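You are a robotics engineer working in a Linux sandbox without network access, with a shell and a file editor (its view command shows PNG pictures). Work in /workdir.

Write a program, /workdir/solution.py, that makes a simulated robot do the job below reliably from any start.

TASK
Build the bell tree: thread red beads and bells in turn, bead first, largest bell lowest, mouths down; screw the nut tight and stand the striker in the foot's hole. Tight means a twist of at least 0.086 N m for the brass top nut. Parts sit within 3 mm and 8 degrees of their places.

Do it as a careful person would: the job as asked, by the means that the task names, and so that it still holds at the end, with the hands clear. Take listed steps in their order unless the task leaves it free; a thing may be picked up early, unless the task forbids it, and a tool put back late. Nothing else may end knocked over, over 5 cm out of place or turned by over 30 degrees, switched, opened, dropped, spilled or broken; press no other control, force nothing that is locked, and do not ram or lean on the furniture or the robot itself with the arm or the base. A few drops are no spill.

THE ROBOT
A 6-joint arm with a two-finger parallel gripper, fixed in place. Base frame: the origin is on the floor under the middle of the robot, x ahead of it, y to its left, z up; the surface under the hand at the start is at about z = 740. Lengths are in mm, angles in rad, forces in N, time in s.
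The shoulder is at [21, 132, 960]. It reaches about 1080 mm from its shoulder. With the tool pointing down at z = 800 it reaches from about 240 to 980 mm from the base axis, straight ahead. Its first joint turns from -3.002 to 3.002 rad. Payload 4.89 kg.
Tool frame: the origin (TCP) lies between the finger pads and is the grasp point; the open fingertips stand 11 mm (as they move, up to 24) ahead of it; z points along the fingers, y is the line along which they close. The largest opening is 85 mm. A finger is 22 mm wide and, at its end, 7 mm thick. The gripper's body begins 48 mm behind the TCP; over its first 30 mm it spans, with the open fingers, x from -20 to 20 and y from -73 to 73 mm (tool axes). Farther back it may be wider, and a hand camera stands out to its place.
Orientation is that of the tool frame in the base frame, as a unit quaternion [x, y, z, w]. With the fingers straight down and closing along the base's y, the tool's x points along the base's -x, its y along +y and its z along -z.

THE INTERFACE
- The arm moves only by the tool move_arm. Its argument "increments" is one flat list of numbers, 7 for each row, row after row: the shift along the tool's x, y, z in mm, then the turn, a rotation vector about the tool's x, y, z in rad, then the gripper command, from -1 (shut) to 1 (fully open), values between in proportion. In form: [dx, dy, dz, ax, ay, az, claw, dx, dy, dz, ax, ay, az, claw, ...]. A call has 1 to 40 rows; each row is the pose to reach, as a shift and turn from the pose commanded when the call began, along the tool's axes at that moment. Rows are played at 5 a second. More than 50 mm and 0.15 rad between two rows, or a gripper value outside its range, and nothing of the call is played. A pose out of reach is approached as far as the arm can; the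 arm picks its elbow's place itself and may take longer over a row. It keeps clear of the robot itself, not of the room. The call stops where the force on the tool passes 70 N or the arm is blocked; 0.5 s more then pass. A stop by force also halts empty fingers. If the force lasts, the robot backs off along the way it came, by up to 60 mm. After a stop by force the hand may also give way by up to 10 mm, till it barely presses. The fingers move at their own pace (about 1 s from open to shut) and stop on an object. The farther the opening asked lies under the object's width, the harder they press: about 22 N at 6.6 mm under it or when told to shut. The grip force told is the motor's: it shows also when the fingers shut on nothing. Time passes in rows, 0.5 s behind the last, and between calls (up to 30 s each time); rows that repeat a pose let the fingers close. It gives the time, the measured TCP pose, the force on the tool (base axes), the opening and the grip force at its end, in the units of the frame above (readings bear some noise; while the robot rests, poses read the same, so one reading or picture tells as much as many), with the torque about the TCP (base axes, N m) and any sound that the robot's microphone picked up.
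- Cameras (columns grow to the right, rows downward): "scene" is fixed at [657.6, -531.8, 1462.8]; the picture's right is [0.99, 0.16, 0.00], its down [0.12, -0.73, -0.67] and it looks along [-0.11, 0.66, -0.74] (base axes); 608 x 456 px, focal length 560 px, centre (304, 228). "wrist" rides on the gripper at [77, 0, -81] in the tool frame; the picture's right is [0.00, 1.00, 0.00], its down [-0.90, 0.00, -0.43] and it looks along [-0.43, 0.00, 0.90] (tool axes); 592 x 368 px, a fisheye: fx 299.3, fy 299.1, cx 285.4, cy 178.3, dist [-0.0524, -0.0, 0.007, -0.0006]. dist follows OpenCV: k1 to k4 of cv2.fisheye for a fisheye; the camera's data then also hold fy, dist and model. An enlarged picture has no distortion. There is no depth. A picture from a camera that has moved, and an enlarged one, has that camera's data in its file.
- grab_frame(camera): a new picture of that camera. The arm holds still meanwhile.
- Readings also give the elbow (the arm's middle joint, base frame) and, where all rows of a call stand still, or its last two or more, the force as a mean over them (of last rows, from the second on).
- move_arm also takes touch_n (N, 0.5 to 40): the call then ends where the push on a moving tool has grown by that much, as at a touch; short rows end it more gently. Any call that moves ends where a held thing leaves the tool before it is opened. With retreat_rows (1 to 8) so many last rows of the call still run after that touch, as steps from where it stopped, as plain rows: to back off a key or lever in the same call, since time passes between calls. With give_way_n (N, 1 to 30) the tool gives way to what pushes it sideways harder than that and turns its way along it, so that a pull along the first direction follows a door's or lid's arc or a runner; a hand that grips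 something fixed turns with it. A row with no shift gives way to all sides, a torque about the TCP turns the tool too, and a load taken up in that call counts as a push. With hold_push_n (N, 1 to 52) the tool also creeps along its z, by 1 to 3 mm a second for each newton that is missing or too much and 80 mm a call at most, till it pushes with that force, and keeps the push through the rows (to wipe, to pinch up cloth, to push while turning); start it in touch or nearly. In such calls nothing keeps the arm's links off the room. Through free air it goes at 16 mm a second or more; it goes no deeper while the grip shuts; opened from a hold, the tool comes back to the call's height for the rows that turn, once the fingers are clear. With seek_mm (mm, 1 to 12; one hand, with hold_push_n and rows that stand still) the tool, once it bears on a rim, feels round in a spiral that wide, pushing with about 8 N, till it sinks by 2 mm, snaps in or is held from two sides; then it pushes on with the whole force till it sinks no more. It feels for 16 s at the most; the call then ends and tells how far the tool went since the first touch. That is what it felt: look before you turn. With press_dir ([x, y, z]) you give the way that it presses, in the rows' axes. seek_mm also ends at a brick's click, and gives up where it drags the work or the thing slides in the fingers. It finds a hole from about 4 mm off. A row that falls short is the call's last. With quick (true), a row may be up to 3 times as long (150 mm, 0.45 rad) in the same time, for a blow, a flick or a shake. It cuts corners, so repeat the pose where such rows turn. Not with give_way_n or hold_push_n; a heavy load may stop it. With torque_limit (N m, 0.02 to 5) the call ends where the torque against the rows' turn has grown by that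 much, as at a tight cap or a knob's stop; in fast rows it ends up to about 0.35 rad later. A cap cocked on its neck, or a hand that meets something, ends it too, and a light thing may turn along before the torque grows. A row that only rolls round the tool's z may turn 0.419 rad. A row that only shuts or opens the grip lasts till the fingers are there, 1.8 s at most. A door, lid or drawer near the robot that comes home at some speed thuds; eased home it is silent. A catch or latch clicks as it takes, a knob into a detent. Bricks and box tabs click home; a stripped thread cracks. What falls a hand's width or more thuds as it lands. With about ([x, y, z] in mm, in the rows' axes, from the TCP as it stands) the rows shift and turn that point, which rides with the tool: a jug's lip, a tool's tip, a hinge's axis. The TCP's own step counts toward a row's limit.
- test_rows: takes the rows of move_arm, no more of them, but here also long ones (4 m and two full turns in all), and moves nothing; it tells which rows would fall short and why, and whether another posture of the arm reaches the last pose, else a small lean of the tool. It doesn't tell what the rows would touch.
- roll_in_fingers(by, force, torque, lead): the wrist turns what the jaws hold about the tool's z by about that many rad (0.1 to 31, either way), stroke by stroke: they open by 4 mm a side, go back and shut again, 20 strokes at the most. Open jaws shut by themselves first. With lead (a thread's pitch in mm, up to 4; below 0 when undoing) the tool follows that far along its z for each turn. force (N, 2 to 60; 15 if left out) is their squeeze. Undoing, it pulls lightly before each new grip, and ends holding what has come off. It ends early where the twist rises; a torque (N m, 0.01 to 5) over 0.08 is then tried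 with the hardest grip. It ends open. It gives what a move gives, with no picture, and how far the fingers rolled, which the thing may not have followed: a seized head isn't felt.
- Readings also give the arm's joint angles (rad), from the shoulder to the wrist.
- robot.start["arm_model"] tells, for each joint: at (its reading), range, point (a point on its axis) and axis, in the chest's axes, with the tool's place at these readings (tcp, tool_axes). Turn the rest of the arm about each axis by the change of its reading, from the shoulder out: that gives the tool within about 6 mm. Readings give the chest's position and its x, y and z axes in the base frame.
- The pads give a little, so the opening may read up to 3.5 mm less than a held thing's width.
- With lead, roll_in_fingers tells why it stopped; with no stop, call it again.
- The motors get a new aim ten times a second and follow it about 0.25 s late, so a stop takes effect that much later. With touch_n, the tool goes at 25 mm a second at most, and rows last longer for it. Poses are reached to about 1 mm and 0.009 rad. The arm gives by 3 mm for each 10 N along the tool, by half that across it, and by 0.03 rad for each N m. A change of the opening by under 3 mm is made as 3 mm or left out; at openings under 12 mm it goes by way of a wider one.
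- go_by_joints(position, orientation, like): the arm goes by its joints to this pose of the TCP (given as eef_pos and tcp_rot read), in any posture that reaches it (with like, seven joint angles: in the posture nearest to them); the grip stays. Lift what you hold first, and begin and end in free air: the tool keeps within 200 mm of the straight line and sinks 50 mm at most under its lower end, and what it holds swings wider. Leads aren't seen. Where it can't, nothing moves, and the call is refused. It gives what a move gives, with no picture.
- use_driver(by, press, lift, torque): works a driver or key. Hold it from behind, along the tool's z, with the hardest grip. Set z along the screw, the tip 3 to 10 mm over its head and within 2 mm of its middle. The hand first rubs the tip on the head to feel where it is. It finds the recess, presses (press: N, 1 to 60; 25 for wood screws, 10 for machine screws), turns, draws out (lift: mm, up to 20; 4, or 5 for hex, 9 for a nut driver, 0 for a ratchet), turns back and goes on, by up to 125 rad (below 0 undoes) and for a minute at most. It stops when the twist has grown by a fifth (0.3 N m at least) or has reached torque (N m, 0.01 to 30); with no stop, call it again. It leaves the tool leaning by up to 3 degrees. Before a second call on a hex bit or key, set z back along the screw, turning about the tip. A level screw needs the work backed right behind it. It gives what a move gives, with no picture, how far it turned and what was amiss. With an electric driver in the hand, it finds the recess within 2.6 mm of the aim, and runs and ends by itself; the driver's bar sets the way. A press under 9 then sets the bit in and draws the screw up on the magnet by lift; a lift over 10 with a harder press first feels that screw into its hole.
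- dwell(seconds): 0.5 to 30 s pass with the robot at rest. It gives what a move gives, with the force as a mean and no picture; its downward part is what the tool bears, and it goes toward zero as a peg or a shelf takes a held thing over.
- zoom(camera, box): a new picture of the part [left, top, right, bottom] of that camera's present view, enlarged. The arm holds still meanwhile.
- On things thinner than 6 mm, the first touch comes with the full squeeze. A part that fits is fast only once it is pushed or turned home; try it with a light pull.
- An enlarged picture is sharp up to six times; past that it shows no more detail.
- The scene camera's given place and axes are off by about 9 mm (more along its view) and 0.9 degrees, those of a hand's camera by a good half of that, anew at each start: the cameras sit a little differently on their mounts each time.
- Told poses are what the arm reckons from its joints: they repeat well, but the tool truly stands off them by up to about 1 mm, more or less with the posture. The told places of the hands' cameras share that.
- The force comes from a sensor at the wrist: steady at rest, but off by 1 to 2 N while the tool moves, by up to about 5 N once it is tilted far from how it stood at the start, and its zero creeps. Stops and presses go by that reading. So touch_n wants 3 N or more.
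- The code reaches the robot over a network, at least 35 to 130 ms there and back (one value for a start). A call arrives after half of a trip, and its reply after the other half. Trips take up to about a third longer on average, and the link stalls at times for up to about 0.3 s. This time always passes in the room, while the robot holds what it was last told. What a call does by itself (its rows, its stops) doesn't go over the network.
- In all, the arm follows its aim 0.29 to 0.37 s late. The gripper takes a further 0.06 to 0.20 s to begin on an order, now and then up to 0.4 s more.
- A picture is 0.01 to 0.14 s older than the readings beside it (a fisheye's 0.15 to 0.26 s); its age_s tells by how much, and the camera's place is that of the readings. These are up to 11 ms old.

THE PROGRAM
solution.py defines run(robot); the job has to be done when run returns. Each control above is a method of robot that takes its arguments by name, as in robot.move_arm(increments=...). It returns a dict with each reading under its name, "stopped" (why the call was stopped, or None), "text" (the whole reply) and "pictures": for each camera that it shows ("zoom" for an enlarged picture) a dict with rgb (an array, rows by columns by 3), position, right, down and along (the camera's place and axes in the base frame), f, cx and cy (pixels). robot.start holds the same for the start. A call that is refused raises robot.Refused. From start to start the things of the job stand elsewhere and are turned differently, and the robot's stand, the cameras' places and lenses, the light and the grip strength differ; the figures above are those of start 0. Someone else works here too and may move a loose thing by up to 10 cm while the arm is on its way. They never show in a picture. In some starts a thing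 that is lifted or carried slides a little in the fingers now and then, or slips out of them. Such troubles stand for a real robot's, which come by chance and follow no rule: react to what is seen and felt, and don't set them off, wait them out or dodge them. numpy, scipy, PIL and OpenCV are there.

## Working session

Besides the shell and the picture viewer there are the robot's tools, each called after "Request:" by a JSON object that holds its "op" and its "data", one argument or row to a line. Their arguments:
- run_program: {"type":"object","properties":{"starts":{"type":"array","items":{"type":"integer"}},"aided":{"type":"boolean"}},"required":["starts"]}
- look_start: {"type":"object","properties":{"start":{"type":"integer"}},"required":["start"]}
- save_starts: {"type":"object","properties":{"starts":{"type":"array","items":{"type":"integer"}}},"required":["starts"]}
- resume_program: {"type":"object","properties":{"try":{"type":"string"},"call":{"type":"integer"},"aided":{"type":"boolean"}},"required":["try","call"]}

Start 0 reads:
t: 0.0
eef_pos: [432.5, 249.6, 990.1]
tcp_rot: [0.0, 1.0, 0.0, 0.0]
contact_force: [0.0, 0.0, 0.0]
moment: [0.0, 0.0, 0.0]
width: 85.2
finger_force: 0.1
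joint angles: [0.286, -0.08, 0.0, 2.047, 1.969, 1.571, 0.286]
elbow: [24.7, -2.9, 1384.0]
chest position: [-0.0, -0.2, 960.0]
chest axes: [[1.0, 0.0, 0.0], [0.0, 1.0, 0.0], [0.0, 0.0, 1.0]]
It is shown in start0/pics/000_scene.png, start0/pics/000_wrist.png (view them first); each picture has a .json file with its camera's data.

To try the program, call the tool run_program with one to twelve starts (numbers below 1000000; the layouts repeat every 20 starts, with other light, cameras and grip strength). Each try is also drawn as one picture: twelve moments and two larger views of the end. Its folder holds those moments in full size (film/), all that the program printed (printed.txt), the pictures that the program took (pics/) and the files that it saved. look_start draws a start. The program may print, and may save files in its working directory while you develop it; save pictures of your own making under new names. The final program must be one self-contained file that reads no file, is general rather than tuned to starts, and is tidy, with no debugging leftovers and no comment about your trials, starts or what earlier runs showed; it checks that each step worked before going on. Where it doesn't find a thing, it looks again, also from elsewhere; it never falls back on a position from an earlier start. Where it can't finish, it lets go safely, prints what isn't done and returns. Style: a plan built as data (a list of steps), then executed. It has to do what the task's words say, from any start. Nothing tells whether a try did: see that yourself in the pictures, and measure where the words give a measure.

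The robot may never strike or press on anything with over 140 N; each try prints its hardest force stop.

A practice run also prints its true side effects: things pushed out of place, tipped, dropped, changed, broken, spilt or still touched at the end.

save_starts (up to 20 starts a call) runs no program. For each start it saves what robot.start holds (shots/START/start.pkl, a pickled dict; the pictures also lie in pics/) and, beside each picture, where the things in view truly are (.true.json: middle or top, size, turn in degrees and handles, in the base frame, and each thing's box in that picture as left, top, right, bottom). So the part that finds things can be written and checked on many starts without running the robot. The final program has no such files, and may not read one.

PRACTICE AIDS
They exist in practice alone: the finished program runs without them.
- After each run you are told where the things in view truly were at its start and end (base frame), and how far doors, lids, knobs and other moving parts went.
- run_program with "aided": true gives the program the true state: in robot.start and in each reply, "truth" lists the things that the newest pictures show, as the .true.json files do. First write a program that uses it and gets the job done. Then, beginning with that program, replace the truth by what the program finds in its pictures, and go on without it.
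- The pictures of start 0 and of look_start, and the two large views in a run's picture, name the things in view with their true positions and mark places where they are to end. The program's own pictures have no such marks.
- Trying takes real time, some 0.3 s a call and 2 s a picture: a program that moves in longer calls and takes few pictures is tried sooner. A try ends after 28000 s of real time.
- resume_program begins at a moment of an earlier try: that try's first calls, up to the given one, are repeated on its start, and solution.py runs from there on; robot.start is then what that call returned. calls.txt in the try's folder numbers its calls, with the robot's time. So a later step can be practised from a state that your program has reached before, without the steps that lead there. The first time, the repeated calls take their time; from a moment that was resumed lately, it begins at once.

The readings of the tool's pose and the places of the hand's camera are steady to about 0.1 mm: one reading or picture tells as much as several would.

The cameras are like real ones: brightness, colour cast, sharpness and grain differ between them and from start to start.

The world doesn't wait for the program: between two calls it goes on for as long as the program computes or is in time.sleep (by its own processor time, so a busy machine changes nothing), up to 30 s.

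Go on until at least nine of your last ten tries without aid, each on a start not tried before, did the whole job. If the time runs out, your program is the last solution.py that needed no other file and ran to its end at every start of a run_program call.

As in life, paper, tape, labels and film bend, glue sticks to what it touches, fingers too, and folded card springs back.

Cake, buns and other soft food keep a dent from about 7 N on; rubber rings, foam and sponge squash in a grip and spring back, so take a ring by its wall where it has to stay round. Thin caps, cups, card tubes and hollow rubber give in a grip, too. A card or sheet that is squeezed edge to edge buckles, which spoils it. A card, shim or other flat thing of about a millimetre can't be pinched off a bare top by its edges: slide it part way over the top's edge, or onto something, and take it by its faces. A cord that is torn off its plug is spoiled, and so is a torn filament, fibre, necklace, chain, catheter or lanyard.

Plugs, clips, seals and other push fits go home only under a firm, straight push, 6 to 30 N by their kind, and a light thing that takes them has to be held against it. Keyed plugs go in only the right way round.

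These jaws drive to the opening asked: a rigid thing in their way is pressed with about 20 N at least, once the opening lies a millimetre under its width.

```bash
cd /workdir; ls -laR . | head -50; cat start0/pics/*.json; nproc; free -g; python3 -c "import cv2, scipy, numpy; print(cv2.__version__, scipy.__version__, numpy.__version__)"
```

```text
.:
total 16
drwxr-xr-x  4 agent agent 4096 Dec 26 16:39 .
drwxr-xr-x 22 root  root  4096 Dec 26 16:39 ..
drwxr-xr-x  2 agent agent 4096 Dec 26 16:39 pics
drwxr-xr-x  3 agent agent 4096 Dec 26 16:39 start0

./pics:
total 8
drwxr-xr-x 2 agent agent 4096 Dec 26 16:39 .
drwxr-xr-x 4 agent agent 4096 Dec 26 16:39 ..

./start0:
total 12
drwxr-xr-x 3 agent agent 4096 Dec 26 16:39 .
drwxr-xr-x 4 agent agent 4096 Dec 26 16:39 ..
drwxr-xr-x 2 agent agent 4096 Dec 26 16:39 pics

./start0/pics:
total 628
drwxr-xr-x 2 agent agent   4096 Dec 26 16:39 .
drwxr-xr-x 3 agent agent   4096 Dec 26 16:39 ..
-rw-r--r-- 1 agent agent    196 Jan  1  1970 000_scene.json
-rw-r--r-- 1 agent agent 357289 Jan  1  1970 000_scene.png
-rw-r--r-- 1 agent agent    265 Jan  1  1970 000_wrist.json
-rw-r--r-- 1 agent agent 262914 Jan  1  1970 000_wrist.png
{"position": [657.6, -531.8, 1462.8], "right": [0.9866, 0.1634, 0.0], "down": [0.1207, -0.7289, -0.6738], "along": [-0.1101, 0.6648, -0.7389], "f": 560.5, "cx": 304.0, "cy": 228.0, "age_s": 0.043}{"position": [356.1, 248.9, 1070.5], "right": [-0.0014, 1.0, 0.0009], "down": [0.9022, 0.0009, 0.4311], "along": [0.4311, 0.0014, -0.9022], "f": 299.3, "cx": 285.4, "cy": 178.3, "fy": 299.1, "dist": [-0.0524, -0.0, 0.007, -0.0006], "model": "fisheye", "age_s": 0.2}2
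               total        used        free      shared  buff/cache   available
Mem:               3           0           3           0           0           3
Swap:              0           0           0
4.12.0 1.16.1 2.3.5
```

View /workdir/start0/pics/000_scene.png

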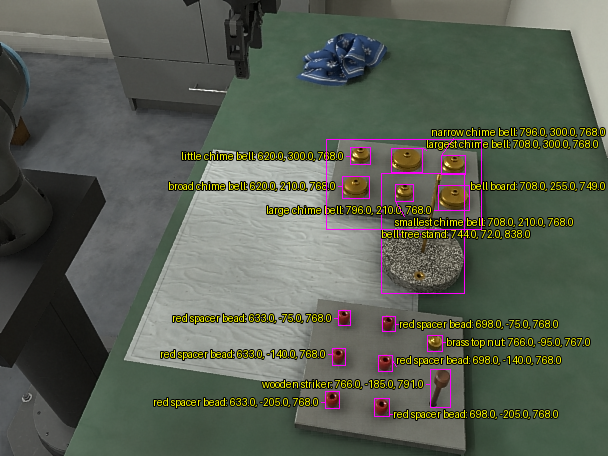

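View /workdir/start0/pics/000_wrist.png

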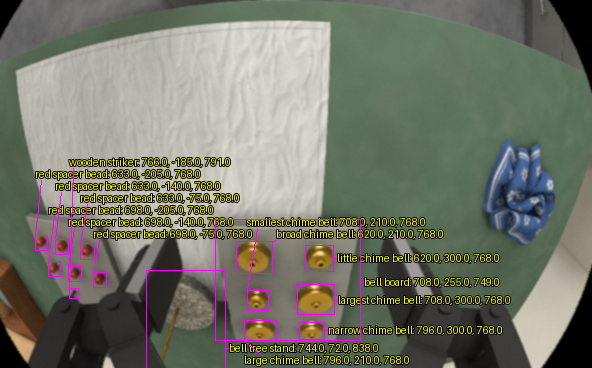

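Request:
{"op": "save_starts", "data": {
  "starts": [0,1,2,3,4,5,6,7,8,9,10,11,12,13,14,15,16,17,18,19]
}}

```text
shots/0: start.pkl, pics/000_scene.true.json, pics/000_wrist.true.json
shots/1: start.pkl, pics/000_scene.true.json, pics/000_wrist.true.json
shots/2: start.pkl, pics/000_scene.true.json, pics/000_wrist.true.json
shots/3: start.pkl, pics/000_scene.true.json, pics/000_wrist.true.json
shots/4: start.pkl, pics/000_scene.true.json, pics/000_wrist.true.json
shots/5: start.pkl, pics/000_scene.true.json, pics/000_wrist.true.json
shots/6: start.pkl, pics/000_scene.true.json, pics/000_wrist.true.json
shots/7: start.pkl, pics/000_scene.true.json, pics/000_wrist.true.json
shots/8: start.pkl, pics/000_scene.true.json, pics/000_wrist.true.json
shots/9: start.pkl, pics/000_scene.true.json, pics/000_wrist.true.json
shots/10: start.pkl, pics/000_scene.true.json, pics/000_wrist.true.json
shots/11: start.pkl, pics/000_scene.true.json, pics/000_wrist.true.json
shots/12: start.pkl, pics/000_scene.true.json, pics/000_wrist.true.json
shots/13: start.pkl, pics/000_scene.true.json, pics/000_wrist.true.json
shots/14: start.pkl, pics/000_scene.true.json, pics/000_wrist.true.json
shots/15: start.pkl, pics/000_scene.true.json, pics/000_wrist.true.json
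shots/16: start.pkl, pics/000_scene.true.json, pics/000_wrist.true.json
shots/17: start.pkl, pics/000_scene.true.json, pics/000_wrist.true.json
shots/18: start.pkl, pics/000_scene.true.json, pics/000_wrist.true.json
shots/19: start.pkl, pics/000_scene.true.json, pics/000_wrist.true.json
```

Request:
{"op": "look_start", "data": {
  "start": 1
}}

```text
t: 0.0
eef_pos: [453.6, -361.3, 1009.9]
tcp_rot: [-0.002, 1.0, -0.001, 0.0]
contact_force: [0.0, 0.0, 0.0]
moment: [0.0, 0.0, 0.0]
width: 85.1
finger_force: 0.1
joint angles: [-0.997, 0.112, 0.0, 1.798, 1.911, 1.571, -0.998]
elbow: [91.9, -36.0, 1381.8]
chest position: [-0.1, -0.0, 960.1]
chest axes: [[1.0, 0.0, 0.0], [0.0, 1.0, 0.0], [0.0, 0.0, 1.0]]
pictures: runs/002_start1/pics/000_scene.png, runs/002_start1/pics/000_wrist.png
```

```bash
cd /workdir; cat shots/0/pics/000_scene.true.json; echo; python3 -c "
import pickle
d=pickle.load(open('shots/0/start.pkl','rb'))
for k,v in d.items():
    if k=='pictures':
        for c,p in v.items(): print(c,{a:(b if a!='rgb' else b.shape) for a,b in p.items()})
    else: print(k,v)
"; ls -R shots/0 runs
```

```text
{"time_s": 0.0, "things": [{"name": "bell tree stand", "centre": [744.0, 72.0, 838.0], "size": [132.0, 132.0, 197.0], "yaw": -94.0, "tilt": 0, "foot_top_z": [740.0, 937.0], "box": [381, 173, 464, 293]}, {"name": "red spacer bead", "centre": [698.0, -75.0, 768.0], "size": [18.0, 18.0, 20.0], "yaw": -90.0, "tilt": 0, "foot_top_z": [758.0, 778.0], "box": [382, 316, 395, 331]}, {"name": "largest chime bell", "centre": [708.0, 300.0, 768.0], "size": [58.0, 58.0, 20.0], "yaw": -90.0, "tilt": 0, "foot_top_z": [758.0, 778.0], "box": [391, 148, 422, 172]}, {"name": "red spacer bead", "centre": [698.0, -140.0, 768.0], "size": [18.0, 18.0, 20.0], "yaw": -90.0, "tilt": 0, "foot_top_z":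 [758.0, 778.0], "box": [378, 355, 392, 371]}, {"name": "large chime bell", "centre": [796.0, 210.0, 768.0], "size": [53.0, 53.0, 20.0], "yaw": -90.0, "tilt": 0, "foot_top_z": [758.0, 778.0], "box": [438, 185, 469, 210]}, {"name": "red spacer bead", "centre": [698.0, -205.0, 768.0], "size": [18.0, 18.0, 20.0], "yaw": -90.0, "tilt": 0, "foot_top_z": [758.0, 778.0], "box": [374, 398, 389, 416]}, {"name": "broad chime bell", "centre": [620.0, 210.0, 768.0], "size": [47.0, 47.0, 20.0], "yaw": -90.0, "tilt": 0, "foot_top_z": [758.0, 778.0], "box": [342, 176, 369, 198]}, {"name": "red spacer bead", "centre": [633.0, -75.0, 768.0], "size": [18.0, 18.0, 20.0], "yaw": -90.0, "tilt": 0, "foot_top_z": [758.0, 778.0], "box": [338, 310, 350, 325]}, {"name": "narrow chime bell", "centre": [796.0, 300.0, 768.0], "size": [42.0, 42.0, 20.0], "yaw": -90.0, "tilt": 0, "foot_top_z": [758.0, 778.0], "box": [441, 155, 465, 174]}, {"name": "red spacer bead", "centre": [633.0, -140.0, 768.0], "size": [18.0, 18.0, 20.0], "yaw": -90.0, "tilt": 0, "foot_top_z": [758.0, 778.0], "box": [332, 348, 345, 365]}, {"name": "little chime bell", "centre": [620.0, 300.0, 768.0], "size": [37.0, 37.0, 20.0], "yaw": -90.0, "tilt": 0, "foot_top_z": [758.0, 778.0], "box": [350, 147, 370, 164]}, {"name": "red spacer bead", "centre": [633.0, -205.0, 768.0], "size": [18.0, 18.0, 20.0], "yaw": -90.0, "tilt": 0, "foot_top_z": [758.0, 778.0], "box": [325, 391, 339, 408]}, {"name": "smallest chime bell", "centre": [708.0, 210.0, 768.0], "size": [32.0, 32.0, 20.0], "yaw": -90.0, "tilt": 0, "foot_top_z": [758.0, 778.0], "box": [395, 184, 413, 201]}, {"name": "wooden striker", "centre": [766.0, -185.0, 791.0], "size": [18.0, 18.0, 96.0], "yaw": -90.0, "tilt": 0, "foot_top_z": [743.0, 839.0], "box": [430, 369, 450, 407]}, {"name":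 "brass top nut", "centre": [766.0, -95.0, 767.0], "size": [19.0, 19.0, 18.0], "yaw": -90.0, "tilt": 0, "foot_top_z": [758.0, 776.0], "box": [427, 335, 442, 351]}, {"name": "bell board", "centre": [708.0, 255.0, 749.0], "size": [190.0, 270.0, 18.0], "yaw": -90.0, "tilt": 0, "foot_top_z": [740.0, 758.0], "box": [326, 139, 481, 229]}]}
stopped None
text t: 0.0
eef_pos: [432.5, 249.6, 990.1]
tcp_rot: [0.0, 1.0, 0.0, 0.0]
contact_force: [0.0, 0.0, 0.0]
moment: [0.0, 0.0, 0.0]
width: 85.2
finger_force: 0.1
joint angles: [0.286, -0.08, 0.0, 2.047, 1.969, 1.571, 0.286]
elbow: [24.7, -2.9, 1384.0]
chest position: [-0.0, -0.2, 960.0]
chest axes: [[1.0, 0.0, 0.0], [0.0, 1.0, 0.0], [0.0, 0.0, 1.0]]
t 0.0
eef_pos [432.5, 249.6, 990.1]
tcp_rot [0.0, 1.0, 0.0, 0.0]
contact_force [0.0, 0.0, 0.0]
moment [0.0, 0.0, 0.0]
width 85.2
finger_force 0.1
joint angles [0.286, -0.08, 0.0, 2.047, 1.969, 1.571, 0.286]
elbow [24.7, -2.9, 1384.0]
chest position [-0.0, -0.2, 960.0]
chest axes [[1.0, 0.0, 0.0], [0.0, 1.0, 0.0], [0.0, 0.0, 1.0]]
scene {'position': array([ 657.6, -531.8, 1462.8]), 'right': array([0.9866, 0.1634, 0.    ]), 'down': array([ 0.1207, -0.7289, -0.6738]), 'along': array([-0.1101,  0.6648, -0.7389]), 'f': 560.5, 'cx': 304.0, 'cy': 228.0, 'age_s': 0.043, 'rgb': (456, 608, 3)}
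wrist {'position': array([ 356.1,  248.9, 1070.5]), 'right': array([-1.4e-03,  1.0e+00,  9.0e-04]), 'down': array([9.022e-01, 9.000e-04, 4.311e-01]), 'along': array([ 0.4311,  0.0014, -0.9022]), 'f': 299.3, 'cx': 285.4, 'cy': 178.3, 'fy': 299.1, 'dist': array([-0.0524, -0.    ,  0.007 , -0.0006]), 'model': 'fisheye', 'age_s': 0.2, 'rgb': (368, 592, 3)}
arm_model {'at': [0.28676, -0.07994, 0.0, 2.04762, 1.96821, 1.57062, 0.28693], 'range': [[-2.96706, 2.96706], [-1.65806, 1.95477], [0.0, 0.0], [0.03491, 2.86234], [-1.15192, 4.76475], [-2.96706, 2.96706], [-3.05433, 3.05433]], 'point': [[60.0, 0.0, 0.0], [21.0, 132.4, 0.0], [21.0, 132.4, 0.0], [25.5, -2.9, 423.6], [372.2, 99.4, 272.1], [336.3, 221.2, 272.1], [432.3, 249.5, 172.2]], 'axis': [[0.0, 0.0, 1.0], [-0.2829, 0.9592, 0.0], [0.0, 0.0, 0.0], [-0.2829, 0.9592, 0.0], [0.2829, -0.9592, 0.0], [-0.9592, -0.2829, -0.0006], [0.0006, 0.0003, -1.0]], 'slides': [False, False, False, False, False, False, False], 'tcp': [432.4, 249.6, 30.2], 'tool_axes': [[-1.0, 0.0001, -0.0006], [0.0001, 1.0, 0.0003], [0.0006, 0.0003, -1.0]]}
runs:
002_start1

runs/002_start1:
pics

runs/002_start1/pics:
000_scene.json
000_scene.png
000_wrist.json
000_wrist.png

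shots/0:
pics
start.pkl

shots/0/pics:
000_scene.json
000_scene.png
000_scene.true.json
000_wrist.json
000_wrist.png
000_wrist.true.json
```

View /workdir/runs/002_start1/pics/000_scene.png

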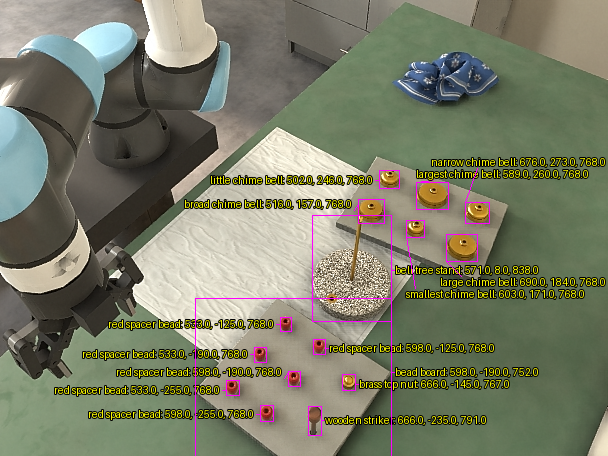

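```bash
cd /workdir; cat > overview.py <<'E'
import pickle, json, numpy as np, cv2
ims=[];ws=[]
for s in range(20):
    d=pickle.load(open(f'shots/{s}/start.pkl','rb'))
    T={}
    for c in ('scene','wrist'):
        for t in json.load(open(f'shots/{s}/pics/000_{c}.true.json'))['things']:
            T[(t['name'],tuple(t['centre']))]=t
    p=d['pictures']['scene']
    print('---',s,d['eef_pos'],d['tcp_rot'],d['joint angles'],'chest',d['chest position'],'cam',p['position'],p['f'], 'wf',d['pictures']['wrist']['f'], d['pictures']['wrist']['position'])
    for k,t in sorted(T.items()):
        print('    ',t['name'],t['centre'],t['size'],t['yaw'],t['foot_top_z'],[k for k in t if k not in('name','centre','size','yaw','tilt','foot_top_z','box')])
    ims.append(p['rgb']);ws.append(d['pictures']['wrist']['rgb'])
for k in range(2):
    a=ims[k*10:k*10+10]+[ims[0]*0]*2
    cv2.imwrite(f'ov{k}.png',np.vstack([np.hstack(a[i*3:i*3+3]) for i in range(4)])[...,::-1])
E
python3 overview.py > ov.txt; grep -e '---' ov.txt; grep -v bead ov.txt | cut -c1-110 | head -100
```

```text
--- 0 [432.5, 249.6, 990.1] [0.0, 1.0, 0.0, 0.0] [0.286, -0.08, 0.0, 2.047, 1.969, 1.571, 0.286] chest [-0.0, -0.2, 960.0] cam [ 657.6 -531.8 1462.8] 560.5 wf 299.3 [ 356.1  248.9 1070.5]
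--- 1 [453.6, -361.3, 1009.9] [-0.002, 1.0, -0.001, 0.0] [-0.997, 0.112, 0.0, 1.798, 1.911, 1.571, -0.998] chest [-0.1, -0.0, 960.1] cam [ 801.6 -472.8 1575.7] 574.3 wf 299.3 [ 376.7 -362.4 1090.2]
--- 2 [402.9, 247.5, 1061.3] [0.0, 1.0, 0.0, 0.0] [0.304, -0.197, 0.0, 1.957, 1.759, 1.571, 0.304] chest [0.1, -0.1, 959.9] cam [ 328.  -413.2 1598.3] 626.4 wf 299.3 [ 326.   247.2 1141.7]
--- 3 [609.5, 171.8, 1070.2] [0.0, 1.0, 0.0, 0.0] [0.068, 0.175, 0.0, 1.567, 1.74, 1.571, 0.068] chest [-0.0, 0.2, 960.0] cam [ 355.  -636.4 1312.4] 602.9 wf 299.3 [ 533.2  172.5 1150.5]
--- 4 [446.8, 389.8, 1090.7] [0.0, 1.0, 0.0, 0.0] [0.543, 0.103, 0.0, 1.595, 1.7, 1.571, 0.543] chest [0.1, -0.0, 960.0] cam [ 515.7 -570.5 1333.3] 569.6 wf 299.3 [ 370.5  389.5 1171.4]
--- 5 [428.0, 308.4, 997.8] [-0.001, 1.0, 0.0, -0.001] [0.414, -0.007, 0.0, 1.957, 1.95, 1.569, 0.412] chest [0.0, -0.1, 959.9] cam [1119.3  -14.5 1539.2] 626.4 wf 299.3 [ 351.5  307.5 1078.2]
--- 6 [498.8, -318.7, 1078.0] [0.0, 1.0, 0.0, 0.0] [-0.878, 0.091, 0.0, 1.642, 1.733, 1.571, -0.878] chest [0.1, -0.1, 960.0] cam [ 902.4 -525.6 1513.4] 621.9 wf 299.3 [ 421.8 -317.9 1158.4]
--- 7 [521.8, 232.9, 988.4] [0.001, 1.0, 0.0, 0.0] [0.204, 0.091, 0.0, 1.88, 1.97, 1.571, 0.206] chest [0.1, -0.1, 960.0] cam [ 865.1 -414.2 1527.2] 506.1 wf 299.3 [ 445.2  233.7 1068.8]
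--- 8 [591.9, -171.2, 1009.9] [0.0, 1.0, 0.0, 0.0] [-0.553, 0.169, 0.0, 1.731, 1.901, 1.571, -0.555] chest [-0.1, -0.2, 960.0] cam [  75.4  538.8 1370.9] 626.4 wf 299.3 [ 515.1 -172.3 1090.5]
--- 9 [502.8, -90.8, 999.6] [0.0, 1.0, 0.0, 0.0] [-0.503, -0.079, 0.0, 2.021, 1.943, 1.571, -0.503] chest [0.1, 0.3, 960.0] cam [ 927.  -755.4 1747.9] 626.4 wf 299.3 [ 426.3  -91.4 1079.7]
--- 10 [621.2, -128.1, 1011.6] [0.0, 1.0, 0.0, 0.0] [-0.459, 0.206, 0.0, 1.681, 1.888, 1.571, -0.459] chest [0.0, -0.1, 959.8] cam [ 406.6 -659.5 1427.8] 626.4 wf 299.3 [ 545.  -128.3 1091.9]
--- 11 [594.4, -247.2, 1016.3] [-0.001, 1.0, 0.0, 0.0] [-0.663, 0.234, 0.0, 1.635, 1.869, 1.571, -0.663] chest [-0.0, -0.1, 959.8] cam [  46.  -479.6 1375.4] 626.4 wf 299.3 [ 517.1 -246.5 1096.5]
--- 12 [324.5, -392.5, 1077.2] [0.0, 1.0, 0.0, 0.0] [-1.265, -0.077, 0.0, 1.813, 1.735, 1.571, -1.265] chest [0.1, 0.1, 960.1] cam [ 328.4 -695.2 1492.8] 626.4 wf 299.3 [ 247.  -392.2 1157.6]
--- 13 [349.1, 330.8, 1076.5] [0.0, 1.0, 0.0, 0.0] [0.543, -0.164, 0.0, 1.89, 1.726, 1.571, 0.543] chest [0.2, -0.1, 960.0] cam [ 442.8 -604.  1374.5] 597.3 wf 299.3 [ 271.5  330.3 1157.2]
--- 14 [601.7, -223.7, 1092.2] [0.001, 1.0, 0.0, 0.0] [-0.623, 0.192, 0.0, 1.489, 1.681, 1.571, -0.62] chest [-0.0, -0.2, 960.1] cam [ 973.1 -418.4 1464.3] 597.1 wf 299.3 [ 525.4 -222.5 1172.3]
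--- 15 [560.5, -1.7, 1066.8] [0.0, 1.0, 0.0, 0.0] [-0.274, -0.005, 0.0, 1.772, 1.766, 1.571, -0.274] chest [-0.0, 0.1, 960.2] cam [ 660.8 -531.5 1535.3] 550.2 wf 299.3 [ 482.4   -1.2 1147. ]
--- 16 [401.0, -351.4, 1077.3] [-0.001, 1.0, 0.0, 0.001] [-1.079, -0.037, 0.0, 1.775, 1.738, 1.569, -1.08] chest [-0.0, -0.1, 959.9] cam [  727.4 -1050.3  1515. ] 626.4 wf 299.3 [ 323.2 -351.  1157.7]
--- 0 [432.5, 249.6, 990.1] [0.0, 1.0, 0.0, 0.0] [0.286, -0.08, 0.0, 2.047, 1.969, 1.571, 0.286] chest [-0.0, 
     bell board [708.0, 255.0, 749.0] [190.0, 270.0, 18.0] -90.0 [740.0, 758.0] []
     bell tree stand [744.0, 72.0, 838.0] [132.0, 132.0, 197.0] -94.0 [740.0, 937.0] []
     brass top nut [766.0, -95.0, 767.0] [19.0, 19.0, 18.0] -90.0 [758.0, 776.0] []
     broad chime bell [620.0, 210.0, 768.0] [47.0, 47.0, 20.0] -90.0 [758.0, 778.0] []
     large chime bell [796.0, 210.0, 768.0] [53.0, 53.0, 20.0] -90.0 [758.0, 778.0] []
     largest chime bell [708.0, 300.0, 768.0] [58.0, 58.0, 20.0] -90.0 [758.0, 778.0] []
     little chime bell [620.0, 300.0, 768.0] [37.0, 37.0, 20.0] -90.0 [758.0, 778.0] []
     narrow chime bell [796.0, 300.0, 768.0] [42.0, 42.0, 20.0] -90.0 [758.0, 778.0] []
     smallest chime bell [708.0, 210.0, 768.0] [32.0, 32.0, 20.0] -90.0 [758.0, 778.0] []
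     wooden striker [766.0, -185.0, 791.0] [18.0, 18.0, 96.0] -90.0 [743.0, 839.0] []
--- 1 [453.6, -361.3, 1009.9] [-0.002, 1.0, -0.001, 0.0] [-0.997, 0.112, 0.0, 1.798, 1.911, 1.571, -0.998] che
     bell tree stand [571.0, 8.0, 838.0] [132.0, 132.0, 197.0] -97.0 [740.0, 937.0] []
     brass top nut [666.0, -145.0, 767.0] [19.0, 19.0, 18.0] -90.0 [758.0, 776.0] []
     broad chime bell [516.0, 157.0, 768.0] [47.0, 47.0, 20.0] -81.0 [758.0, 778.0] []
     large chime bell [690.0, 184.0, 768.0] [53.0, 53.0, 20.0] -81.0 [758.0, 778.0] []
     largest chime bell [589.0, 260.0, 768.0] [58.0, 58.0, 20.0] -81.0 [758.0, 778.0] []
     little chime bell [502.0, 246.0, 768.0] [37.0, 37.0, 20.0] -81.0 [758.0, 778.0] []
     narrow chime bell [676.0, 273.0, 768.0] [42.0, 42.0, 20.0] -81.0 [758.0, 778.0] []
     smallest chime bell [603.0, 171.0, 768.0] [32.0, 32.0, 20.0] -81.0 [758.0, 778.0] []
     wooden striker [666.0, -235.0, 791.0] [18.0, 18.0, 96.0] -90.0 [743.0, 839.0] []
--- 2 [402.9, 247.5, 1061.3] [0.0, 1.0, 0.0, 0.0] [0.304, -0.197, 0.0, 1.957, 1.759, 1.571, 0.304] chest [0.1,
     bell tree stand [734.0, -42.0, 838.0] [132.0, 132.0, 197.0] -97.0 [740.0, 937.0] []
     brass top nut [816.0, -195.0, 767.0] [19.0, 19.0, 18.0] -90.0 [758.0, 776.0] []
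     broad chime bell [667.0, 112.0, 768.0] [47.0, 47.0, 20.0] -94.0 [758.0, 778.0] []
     large chime bell [843.0, 100.0, 768.0] [53.0, 53.0, 20.0] -94.0 [758.0, 778.0] []
     largest chime bell [761.0, 196.0, 768.0] [58.0, 58.0, 20.0] -94.0 [758.0, 778.0] []
     little chime bell [673.0, 202.0, 768.0] [37.0, 37.0, 20.0] -94.0 [758.0, 778.0] []
     narrow chime bell [849.0, 190.0, 768.0] [42.0, 42.0, 20.0] -94.0 [758.0, 778.0] []
     smallest chime bell [755.0, 106.0, 768.0] [32.0, 32.0, 20.0] -94.0 [758.0, 778.0] []
     wooden striker [816.0, -285.0, 791.0] [18.0, 18.0, 96.0] -90.0 [743.0, 839.0] []
--- 3 [609.5, 171.8, 1070.2] [0.0, 1.0, 0.0, 0.0] [0.068, 0.175, 0.0, 1.567, 1.74, 1.571, 0.068] chest [-0.0, 
     bell board [731.0, 201.0, 749.0] [190.0, 270.0, 18.0] -95.0 [740.0, 758.0] []
     bell tree stand [676.0, -2.0, 838.0] [132.0, 132.0, 197.0] -90.0 [740.0, 937.0] []
     brass top nut [766.0, -145.0, 767.0] [19.0, 19.0, 18.0] -90.0 [758.0, 776.0] []
     broad chime bell [639.0, 164.0, 768.0] [47.0, 47.0, 20.0] -95.0 [758.0, 778.0] []
     large chime bell [814.0, 148.0, 768.0] [53.0, 53.0, 20.0] -95.0 [758.0, 778.0] []
     largest chime bell [735.0, 246.0, 768.0] [58.0, 58.0, 20.0] -95.0 [758.0, 778.0] []
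     little chime bell [648.0, 254.0, 768.0] [37.0, 37.0, 20.0] -95.0 [758.0, 778.0] []
     narrow chime bell [823.0, 238.0, 768.0] [42.0, 42.0, 20.0] -95.0 [758.0, 778.0] []
     smallest chime bell [727.0, 156.0, 768.0] [32.0, 32.0, 20.0] -95.0 [758.0, 778.0] []
     wooden striker [766.0, -235.0, 791.0] [18.0, 18.0, 96.0] -90.0 [743.0, 839.0] []
--- 4 [446.8, 389.8, 1090.7] [0.0, 1.0, 0.0, 0.0] [0.543, 0.103, 0.0, 1.595, 1.7, 1.571, 0.543] chest [0.1, -0
     bell board [591.0, 304.0, 749.0] [190.0, 270.0, 18.0] -94.0 [740.0, 758.0] []
     bell tree stand [636.0, 113.0, 838.0] [132.0, 132.0, 197.0] -84.0 [740.0, 937.0] []
     brass top nut [669.0, -58.0, 767.0] [19.0, 19.0, 18.0] -95.0 [758.0, 776.0] []
     broad chime bell [500.0, 264.0, 768.0] [47.0, 47.0, 20.0] -94.0 [758.0, 778.0] []
     large chime bell [676.0, 254.0, 768.0] [53.0, 53.0, 20.0] -94.0 [758.0, 778.0] []
     largest chime bell [593.0, 349.0, 768.0] [58.0, 58.0, 20.0] -94.0 [758.0, 778.0] []
     little chime bell [505.0, 354.0, 768.0] [37.0, 37.0, 20.0] -94.0 [758.0, 778.0] []
     narrow chime bell [681.0, 343.0, 768.0] [42.0, 42.0, 20.0] -94.0 [758.0, 778.0] []
     smallest chime bell [588.0, 259.0, 768.0] [32.0, 32.0, 20.0] -94.0 [758.0, 778.0] []
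     wooden striker [661.0, -148.0, 791.0] [18.0, 18.0, 96.0] -95.0 [743.0, 839.0] []
--- 5 [428.0, 308.4, 997.8] [-0.001, 1.0, 0.0, -0.001] [0.414, -0.007, 0.0, 1.957, 1.95, 1.569, 0.412] chest [
     bell tree stand [420.0, 654.0, 838.0] [132.0, 132.0, 197.0] -36.0 [740.0, 937.0] []
     brass top nut [573.0, 581.0, 767.0] [19.0, 19.0, 18.0] -45.0 [758.0, 776.0] []
     broad chime bell [250.0, 689.0, 768.0] [47.0, 47.0, 20.0] -43.0 [758.0, 778.0] []
     large chime bell [370.0, 817.0, 768.0] [53.0, 53.0, 20.0] -43.0 [758.0, 778.0] []
     largest chime bell [244.0, 814.0, 768.0] [58.0, 58.0, 20.0] -43.0 [758.0, 778.0] []
     little chime bell [184.0, 750.0, 768.0] [37.0, 37.0, 20.0] -43.0 [758.0, 778.0] []
     narrow chime bell [304.0, 879.0, 768.0] [42.0, 42.0, 20.0] -43.0 [758.0, 778.0] []
     smallest chime bell [310.0, 753.0, 768.0] [32.0, 32.0, 20.0] -43.0 [758.0, 778.0] []
     wooden striker [637.0, 517.0, 791.0] [18.0, 18.0, 96.0] -45.0 [743.0, 839.0] []
--- 6 [498.8, -318.7, 1078.0] [0.0, 1.0, 0.0, 0.0] [-0.878, 0.091, 0.0, 1.642, 1.733, 1.571, -0.878] chest [0.
     bell tree stand [704.0, 58.0, 838.0] [132.0, 132.0, 197.0] -85.0 [740.0, 937.0] []
     brass top nut [759.0, -98.0, 767.0] [19.0, 19.0, 18.0] -89.0 [758.0, 776.0] []
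     broad chime bell [640.0, 202.0, 768.0] [47.0, 47.0, 20.0] -85.0 [758.0, 778.0] []
     large chime bell [815.0, 217.0, 768.0] [53.0, 53.0, 20.0] -85.0 [758.0, 778.0] []
     largest chime bell [720.0, 300.0, 768.0] [58.0, 58.0, 20.0] -85.0 [758.0, 778.0] []
     little chime bell [632.0, 292.0, 768.0] [37.0, 37.0, 20.0] -85.0 [758.0, 778.0] []
     narrow chime bell [807.0, 307.0, 768.0] [42.0, 42.0, 20.0] -85.0 [758.0, 778.0] []
     smallest chime bell [727.0, 210.0, 768.0] [32.0, 32.0, 20.0] -85.0 [758.0, 778.0] []
     wooden striker [761.0, -188.0, 791.0] [18.0, 18.0, 96.0] -89.0 [743.0, 839.0] []
--- 7 [521.8, 232.9, 988.4] [0.001, 1.0, 0.0, 0.0] [0.204, 0.091, 0.0, 1.88, 1.97, 1.571, 0.206] chest [0.1, -
     bell board [598.0, 156.0, 749.0] [190.0, 270.0, 18.0] -93.0 [740.0, 758.0] []
     bell tree stand [615.0, -39.0, 838.0] [132.0, 132.0, 197.0] -79.0 [740.0, 937.0] []
     brass top nut [673.0, -209.0, 767.0] [19.0, 19.0, 18.0] -95.0 [758.0, 776.0] []
     broad chime bell [508.0, 116.0, 768.0] [47.0, 47.0, 20.0] -93.0 [758.0, 778.0] []
     large chime bell [684.0, 107.0, 768.0] [53.0, 53.0, 20.0] -93.0 [758.0, 778.0] []
     largest chime bell [601.0, 201.0, 768.0] [58.0, 58.0, 20.0] -93.0 [758.0, 778.0] []
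     little chime bell [513.0, 206.0, 768.0] [37.0, 37.0, 20.0] -93.0 [758.0, 778.0] []
     narrow chime bell [688.0, 197.0, 768.0] [42.0, 42.0, 20.0] -93.0 [758.0, 778.0] []
     smallest chime bell [596.0, 111.0, 768.0] [32.0, 32.0, 20.0] -93.0 [758.0, 778.0] []
     wooden striker [664.0, -299.0, 791.0] [18.0, 18.0, 96.0] -95.0 [743.0, 839.0] []
--- 8 [591.9, -171.2, 1009.9] [0.0, 1.0, 0.0, 0.0] [-0.553, 0.169, 0.0, 1.731, 1.901, 1.571, -0.555] chest [-0
     bell tree stand [596.0, 9.0, 838.0] [132.0, 132.0, 197.0] -92.0 [740.0, 937.0] []
     brass top nut [666.0, -145.0, 767.0] [19.0, 19.0, 18.0] -90.0 [758.0, 776.0] []
     broad chime bell [512.0, 160.0, 768.0] [47.0, 47.0, 20.0] -84.0 [758.0, 778.0] []
     large chime bell [687.0, 180.0, 768.0] [53.0, 53.0, 20.0] -84.0 [758.0, 778.0] []
     largest chime bell [590.0, 260.0, 768.0] [58.0, 58.0, 20.0] -84.0 [758.0, 778.0] []
     little chime bell [502.0, 250.0, 768.0] [37.0, 37.0, 20.0] -84.0 [758.0, 778.0] []
     narrow chime bell [677.0, 269.0, 768.0] [42.0, 42.0, 20.0] -84.0 [758.0, 778.0] []
     smallest chime bell [600.0, 170.0, 768.0] [32.0, 32.0, 20.0] -84.0 [758.0, 778.0] []
     wooden striker [666.0, -235.0, 791.0] [18.0, 18.0, 96.0] -90.0 [743.0, 839.0] []
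--- 9 [502.8, -90.8, 999.6] [0.0, 1.0, 0.0, 0.0] [-0.503, -0.079, 0.0, 2.021, 1.943, 1.571, -0.503] chest [0.1
     bell tree stand [763.0, 4.0, 838.0] [132.0, 132.0, 197.0] -83.0 [740.0, 937.0] []
     brass top nut [808.0, -152.0, 767.0] [19.0, 19.0, 18.0] -86.0 [758.0, 776.0] []
     broad chime bell [651.0, 158.0, 768.0] [47.0, 47.0, 20.0] -91.0 [758.0, 778.0] []
     large chime bell [827.0, 155.0, 768.0] [53.0, 53.0, 20.0] -91.0 [758.0, 778.0] []
     largest chime bell [740.0, 246.0, 768.0] [58.0, 58.0, 20.0] -91.0 [758.0, 778.0] []Traceback (most recent call last):
  File "/workdir/overview.py", line 12, in <module>
    print('    ',t['name'],t['centre'],t['size'],t['yaw'],t['foot_top_z'],[k for k in t if k not in('name','centre','size','yaw','tilt','foot_top_z','box')])
                                       ~^^^^^^^^
KeyError: 'size'
```

View /workdir/ov0.png

```text
The path /workdir/ov0.png does not exist. Please provide a valid path.
```

View /workdir/ov1.png

```text
The path /workdir/ov1.png does not exist. Please provide a valid path.
```

```bash
cd /workdir; sed -i "s/t\['size'\],t\['yaw'\],t\['foot_top_z'\]/t.get('size'),t.get('yaw'),t.get('foot_top_z')/" overview.py; python3 overview.py > ov.txt; grep -e '---' -e stand -e striker -e 'narrow' ov.txt | cut -c1-100 | tail -48; grep -v -e bell -e bead -e nut -e striker -e '---' ov.txt; grep 'bead board' ov.txt; tail -22 ov.txt
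```

```text
--- 8 [591.9, -171.2, 1009.9] [0.0, 1.0, 0.0, 0.0] [-0.553, 0.169, 0.0, 1.731, 1.901, 1.571, -0.555]
     bell tree stand [596.0, 9.0, 838.0] [132.0, 132.0, 197.0] -92.0 [740.0, 937.0] []
     narrow chime bell [677.0, 269.0, 768.0] [42.0, 42.0, 20.0] -84.0 [758.0, 778.0] []
     wooden striker [666.0, -235.0, 791.0] [18.0, 18.0, 96.0] -90.0 [743.0, 839.0] []
--- 9 [502.8, -90.8, 999.6] [0.0, 1.0, 0.0, 0.0] [-0.503, -0.079, 0.0, 2.021, 1.943, 1.571, -0.503] 
     bell tree stand [763.0, 4.0, 838.0] [132.0, 132.0, 197.0] -83.0 [740.0, 937.0] []
     narrow chime bell [828.0, 245.0, 768.0] [42.0, 42.0, 20.0] -91.0 [758.0, 778.0] []
     wooden striker [814.0, -242.0, 791.0] [18.0, 18.0, 96.0] -86.0 [743.0, 839.0] []
--- 10 [621.2, -128.1, 1011.6] [0.0, 1.0, 0.0, 0.0] [-0.459, 0.206, 0.0, 1.681, 1.888, 1.571, -0.459
     bell tree stand [633.0, -38.0, 838.0] [132.0, 132.0, 197.0] -89.0 [740.0, 937.0] []
     narrow chime bell [704.0, 198.0, 768.0] [42.0, 42.0, 20.0] -89.0 [758.0, 778.0] []
     wooden striker [666.0, -294.0, 791.0] [18.0, 18.0, 96.0] -96.0 [743.0, 839.0] []
--- 11 [594.4, -247.2, 1016.3] [-0.001, 1.0, 0.0, 0.0] [-0.663, 0.234, 0.0, 1.635, 1.869, 1.571, -0.
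     bell tree stand [574.0, 14.0, 838.0] [132.0, 132.0, 197.0] -79.0 [740.0, 937.0] []
     narrow chime bell [712.0, 258.0, 768.0] [42.0, 42.0, 20.0] -87.0 [758.0, 778.0] []
     wooden striker [664.0, -248.0, 791.0] [18.0, 18.0, 96.0] -90.0 [743.0, 839.0] []
--- 12 [324.5, -392.5, 1077.2] [0.0, 1.0, 0.0, 0.0] [-1.265, -0.077, 0.0, 1.813, 1.735, 1.571, -1.26
     bell tree stand [745.0, -43.0, 838.0] [132.0, 132.0, 197.0] -85.0 [740.0, 937.0] []
     narrow chime bell [805.0, 218.0, 768.0] [42.0, 42.0, 20.0] -82.0 [758.0, 778.0] []
     wooden striker [763.0, -286.0, 791.0] [18.0, 18.0, 96.0] -92.0 [743.0, 839.0] []
--- 13 [349.1, 330.8, 1076.5] [0.0, 1.0, 0.0, 0.0] [0.543, -0.164, 0.0, 1.89, 1.726, 1.571, 0.543] c
     bell tree stand [650.0, 65.0, 838.0] [132.0, 132.0, 197.0] -91.0 [740.0, 937.0] []
     narrow chime bell [756.0, 318.0, 768.0] [42.0, 42.0, 20.0] -84.0 [758.0, 778.0] []
     wooden striker [716.0, -185.0, 791.0] [18.0, 18.0, 96.0] -90.0 [743.0, 839.0] []
--- 14 [601.7, -223.7, 1092.2] [0.001, 1.0, 0.0, 0.0] [-0.623, 0.192, 0.0, 1.489, 1.681, 1.571, -0.6
     bell tree stand [691.0, 97.0, 838.0] [132.0, 132.0, 197.0] -87.0 [740.0, 937.0] []
     narrow chime bell [807.0, 341.0, 768.0] [42.0, 42.0, 20.0] -92.0 [758.0, 778.0] []
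     wooden striker [759.0, -150.0, 791.0] [18.0, 18.0, 96.0] -92.0 [743.0, 839.0] []
--- 15 [560.5, -1.7, 1066.8] [0.0, 1.0, 0.0, 0.0] [-0.274, -0.005, 0.0, 1.772, 1.766, 1.571, -0.274]
     bell tree stand [760.0, 11.0, 838.0] [132.0, 132.0, 197.0] -83.0 [740.0, 937.0] []
     narrow chime bell [846.0, 250.0, 768.0] [42.0, 42.0, 20.0] -90.0 [758.0, 778.0] []
     wooden striker [808.0, -254.0, 791.0] [18.0, 18.0, 96.0] -90.0 [743.0, 839.0] []
--- 16 [401.0, -351.4, 1077.3] [-0.001, 1.0, 0.0, 0.001] [-1.079, -0.037, 0.0, 1.775, 1.738, 1.569, 
     bell tree stand [688.0, 14.0, 838.0] [132.0, 132.0, 197.0] -94.0 [740.0, 937.0] []
     narrow chime bell [785.0, 243.0, 768.0] [42.0, 42.0, 20.0] -93.0 [758.0, 778.0] []
     wooden striker [760.0, -229.0, 791.0] [18.0, 18.0, 96.0] -87.0 [743.0, 839.0] []
--- 17 [587.7, -61.8, 1074.7] [-0.001, 1.0, 0.0, 0.0] [-0.372, 0.066, 0.0, 1.679, 1.744, 1.571, -0.3
     bell tree stand [694.0, 122.0, 838.0] [132.0, 132.0, 197.0] -91.0 [740.0, 937.0] []
     narrow chime bell [806.0, 352.0, 768.0] [42.0, 42.0, 20.0] -92.0 [758.0, 778.0] []
     wooden striker [764.0, -146.0, 791.0] [18.0, 18.0, 96.0] -95.0 [743.0, 839.0] []
--- 18 [446.0, 238.2, 998.0] [-0.003, 1.0, -0.002, 0.001] [0.255, -0.073, 0.0, 2.021, 1.948, 1.574, 
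     bell tree stand [694.0, 20.0, 838.0] [132.0, 132.0, 197.0] -83.0 [740.0, 937.0] []
     narrow chime bell [796.0, 250.0, 768.0] [42.0, 42.0, 20.0] -90.0 [758.0, 778.0] []
     wooden striker [766.0, -235.0, 791.0] [18.0, 18.0, 96.0] -90.0 [743.0, 839.0] []
--- 19 [435.2, 288.7, 1029.4] [-0.001, 1.0, 0.0, 0.0] [0.368, -0.051, 0.0, 1.913, 1.862, 1.571, 0.36
     bell tree stand [579.0, 62.0, 838.0] [132.0, 132.0, 197.0] -81.0 [740.0, 937.0] []
     narrow chime bell [696.0, 300.0, 768.0] [42.0, 42.0, 20.0] -90.0 [758.0, 778.0] []
     wooden striker [666.0, -185.0, 791.0] [18.0, 18.0, 96.0] -90.0 [743.0, 839.0] []
     yellow baby t-shirt [486.0, -657.0, 772.0] None None None ['corners', 'top_z', 'own_corners', 'lies_open', 'neck']
     bead board [598.0, -190.0, 752.0] [200.0, 220.0, 25.0] -90.0 [740.0, 765.0] []
     bead board [557.0, 501.0, 752.0] [200.0, 220.0, 25.0] -45.0 [740.0, 765.0] []
     bead board [692.0, -144.0, 752.0] [200.0, 220.0, 25.0] -89.0 [740.0, 765.0] []
     bead board [598.0, -190.0, 752.0] [200.0, 220.0, 25.0] -90.0 [740.0, 765.0] []
     bead board [743.0, -202.0, 752.0] [200.0, 220.0, 25.0] -86.0 [740.0, 765.0] []
     bead board [602.0, -243.0, 752.0] [200.0, 220.0, 25.0] -96.0 [740.0, 765.0] []
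     bead board [595.0, -203.0, 752.0] [200.0, 220.0, 25.0] -90.0 [740.0, 765.0] []
     bead board [692.0, -103.0, 752.0] [200.0, 220.0, 25.0] -92.0 [740.0, 765.0] []
     bead board [740.0, -209.0, 752.0] [200.0, 220.0, 25.0] -90.0 [740.0, 765.0] []
     bead board [701.0, -94.0, 752.0] [200.0, 220.0, 25.0] -95.0 [740.0, 765.0] []
     red spacer bead [698.0, -255.0, 768.0] [18.0, 18.0, 20.0] -90.0 [758.0, 778.0] []
     red spacer bead [698.0, -190.0, 768.0] [18.0, 18.0, 20.0] -90.0 [758.0, 778.0] []
     red spacer bead [698.0, -125.0, 768.0] [18.0, 18.0, 20.0] -90.0 [758.0, 778.0] []
     smallest chime bell [708.0, 160.0, 768.0] [32.0, 32.0, 20.0] -90.0 [758.0, 778.0] []
     wooden striker [766.0, -235.0, 791.0] [18.0, 18.0, 96.0] -90.0 [743.0, 839.0] []
--- 19 [435.2, 288.7, 1029.4] [-0.001, 1.0, 0.0, 0.0] [0.368, -0.051, 0.0, 1.913, 1.862, 1.571, 0.367] chest [0.0, 0.1, 960.1] cam [ 178.9 -324.4 1553.8] 626.4 wf 299.3 [ 358.9  288.3 1110.1]
     bell board [608.0, 255.0, 749.0] [190.0, 270.0, 18.0] -90.0 [740.0, 758.0] []
     bell tree stand [579.0, 62.0, 838.0] [132.0, 132.0, 197.0] -81.0 [740.0, 937.0] []
     brass top nut [666.0, -95.0, 767.0] [19.0, 19.0, 18.0] -90.0 [758.0, 776.0] []
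     broad chime bell [520.0, 210.0, 768.0] [47.0, 47.0, 20.0] -90.0 [758.0, 778.0] []
     large chime bell [696.0, 210.0, 768.0] [53.0, 53.0, 20.0] -90.0 [758.0, 778.0] []
     largest chime bell [608.0, 300.0, 768.0] [58.0, 58.0, 20.0] -90.0 [758.0, 778.0] []
     little chime bell [520.0, 300.0, 768.0] [37.0, 37.0, 20.0] -90.0 [758.0, 778.0] []
     narrow chime bell [696.0, 300.0, 768.0] [42.0, 42.0, 20.0] -90.0 [758.0, 778.0] []
     red spacer bead [533.0, -205.0, 768.0] [18.0, 18.0, 20.0] -90.0 [758.0, 778.0] []
     red spacer bead [533.0, -140.0, 768.0] [18.0, 18.0, 20.0] -90.0 [758.0, 778.0] []
     red spacer bead [533.0, -75.0, 768.0] [18.0, 18.0, 20.0] -90.0 [758.0, 778.0] []
     red spacer bead [598.0, -205.0, 768.0] [18.0, 18.0, 20.0] -90.0 [758.0, 778.0] []
     red spacer bead [598.0, -140.0, 768.0] [18.0, 18.0, 20.0] -90.0 [758.0, 778.0] []
     red spacer bead [598.0, -75.0, 768.0] [18.0, 18.0, 20.0] -90.0 [758.0, 778.0] []
     smallest chime bell [608.0, 210.0, 768.0] [32.0, 32.0, 20.0] -90.0 [758.0, 778.0] []
     wooden striker [666.0, -185.0, 791.0] [18.0, 18.0, 96.0] -90.0 [743.0, 839.0] []
```

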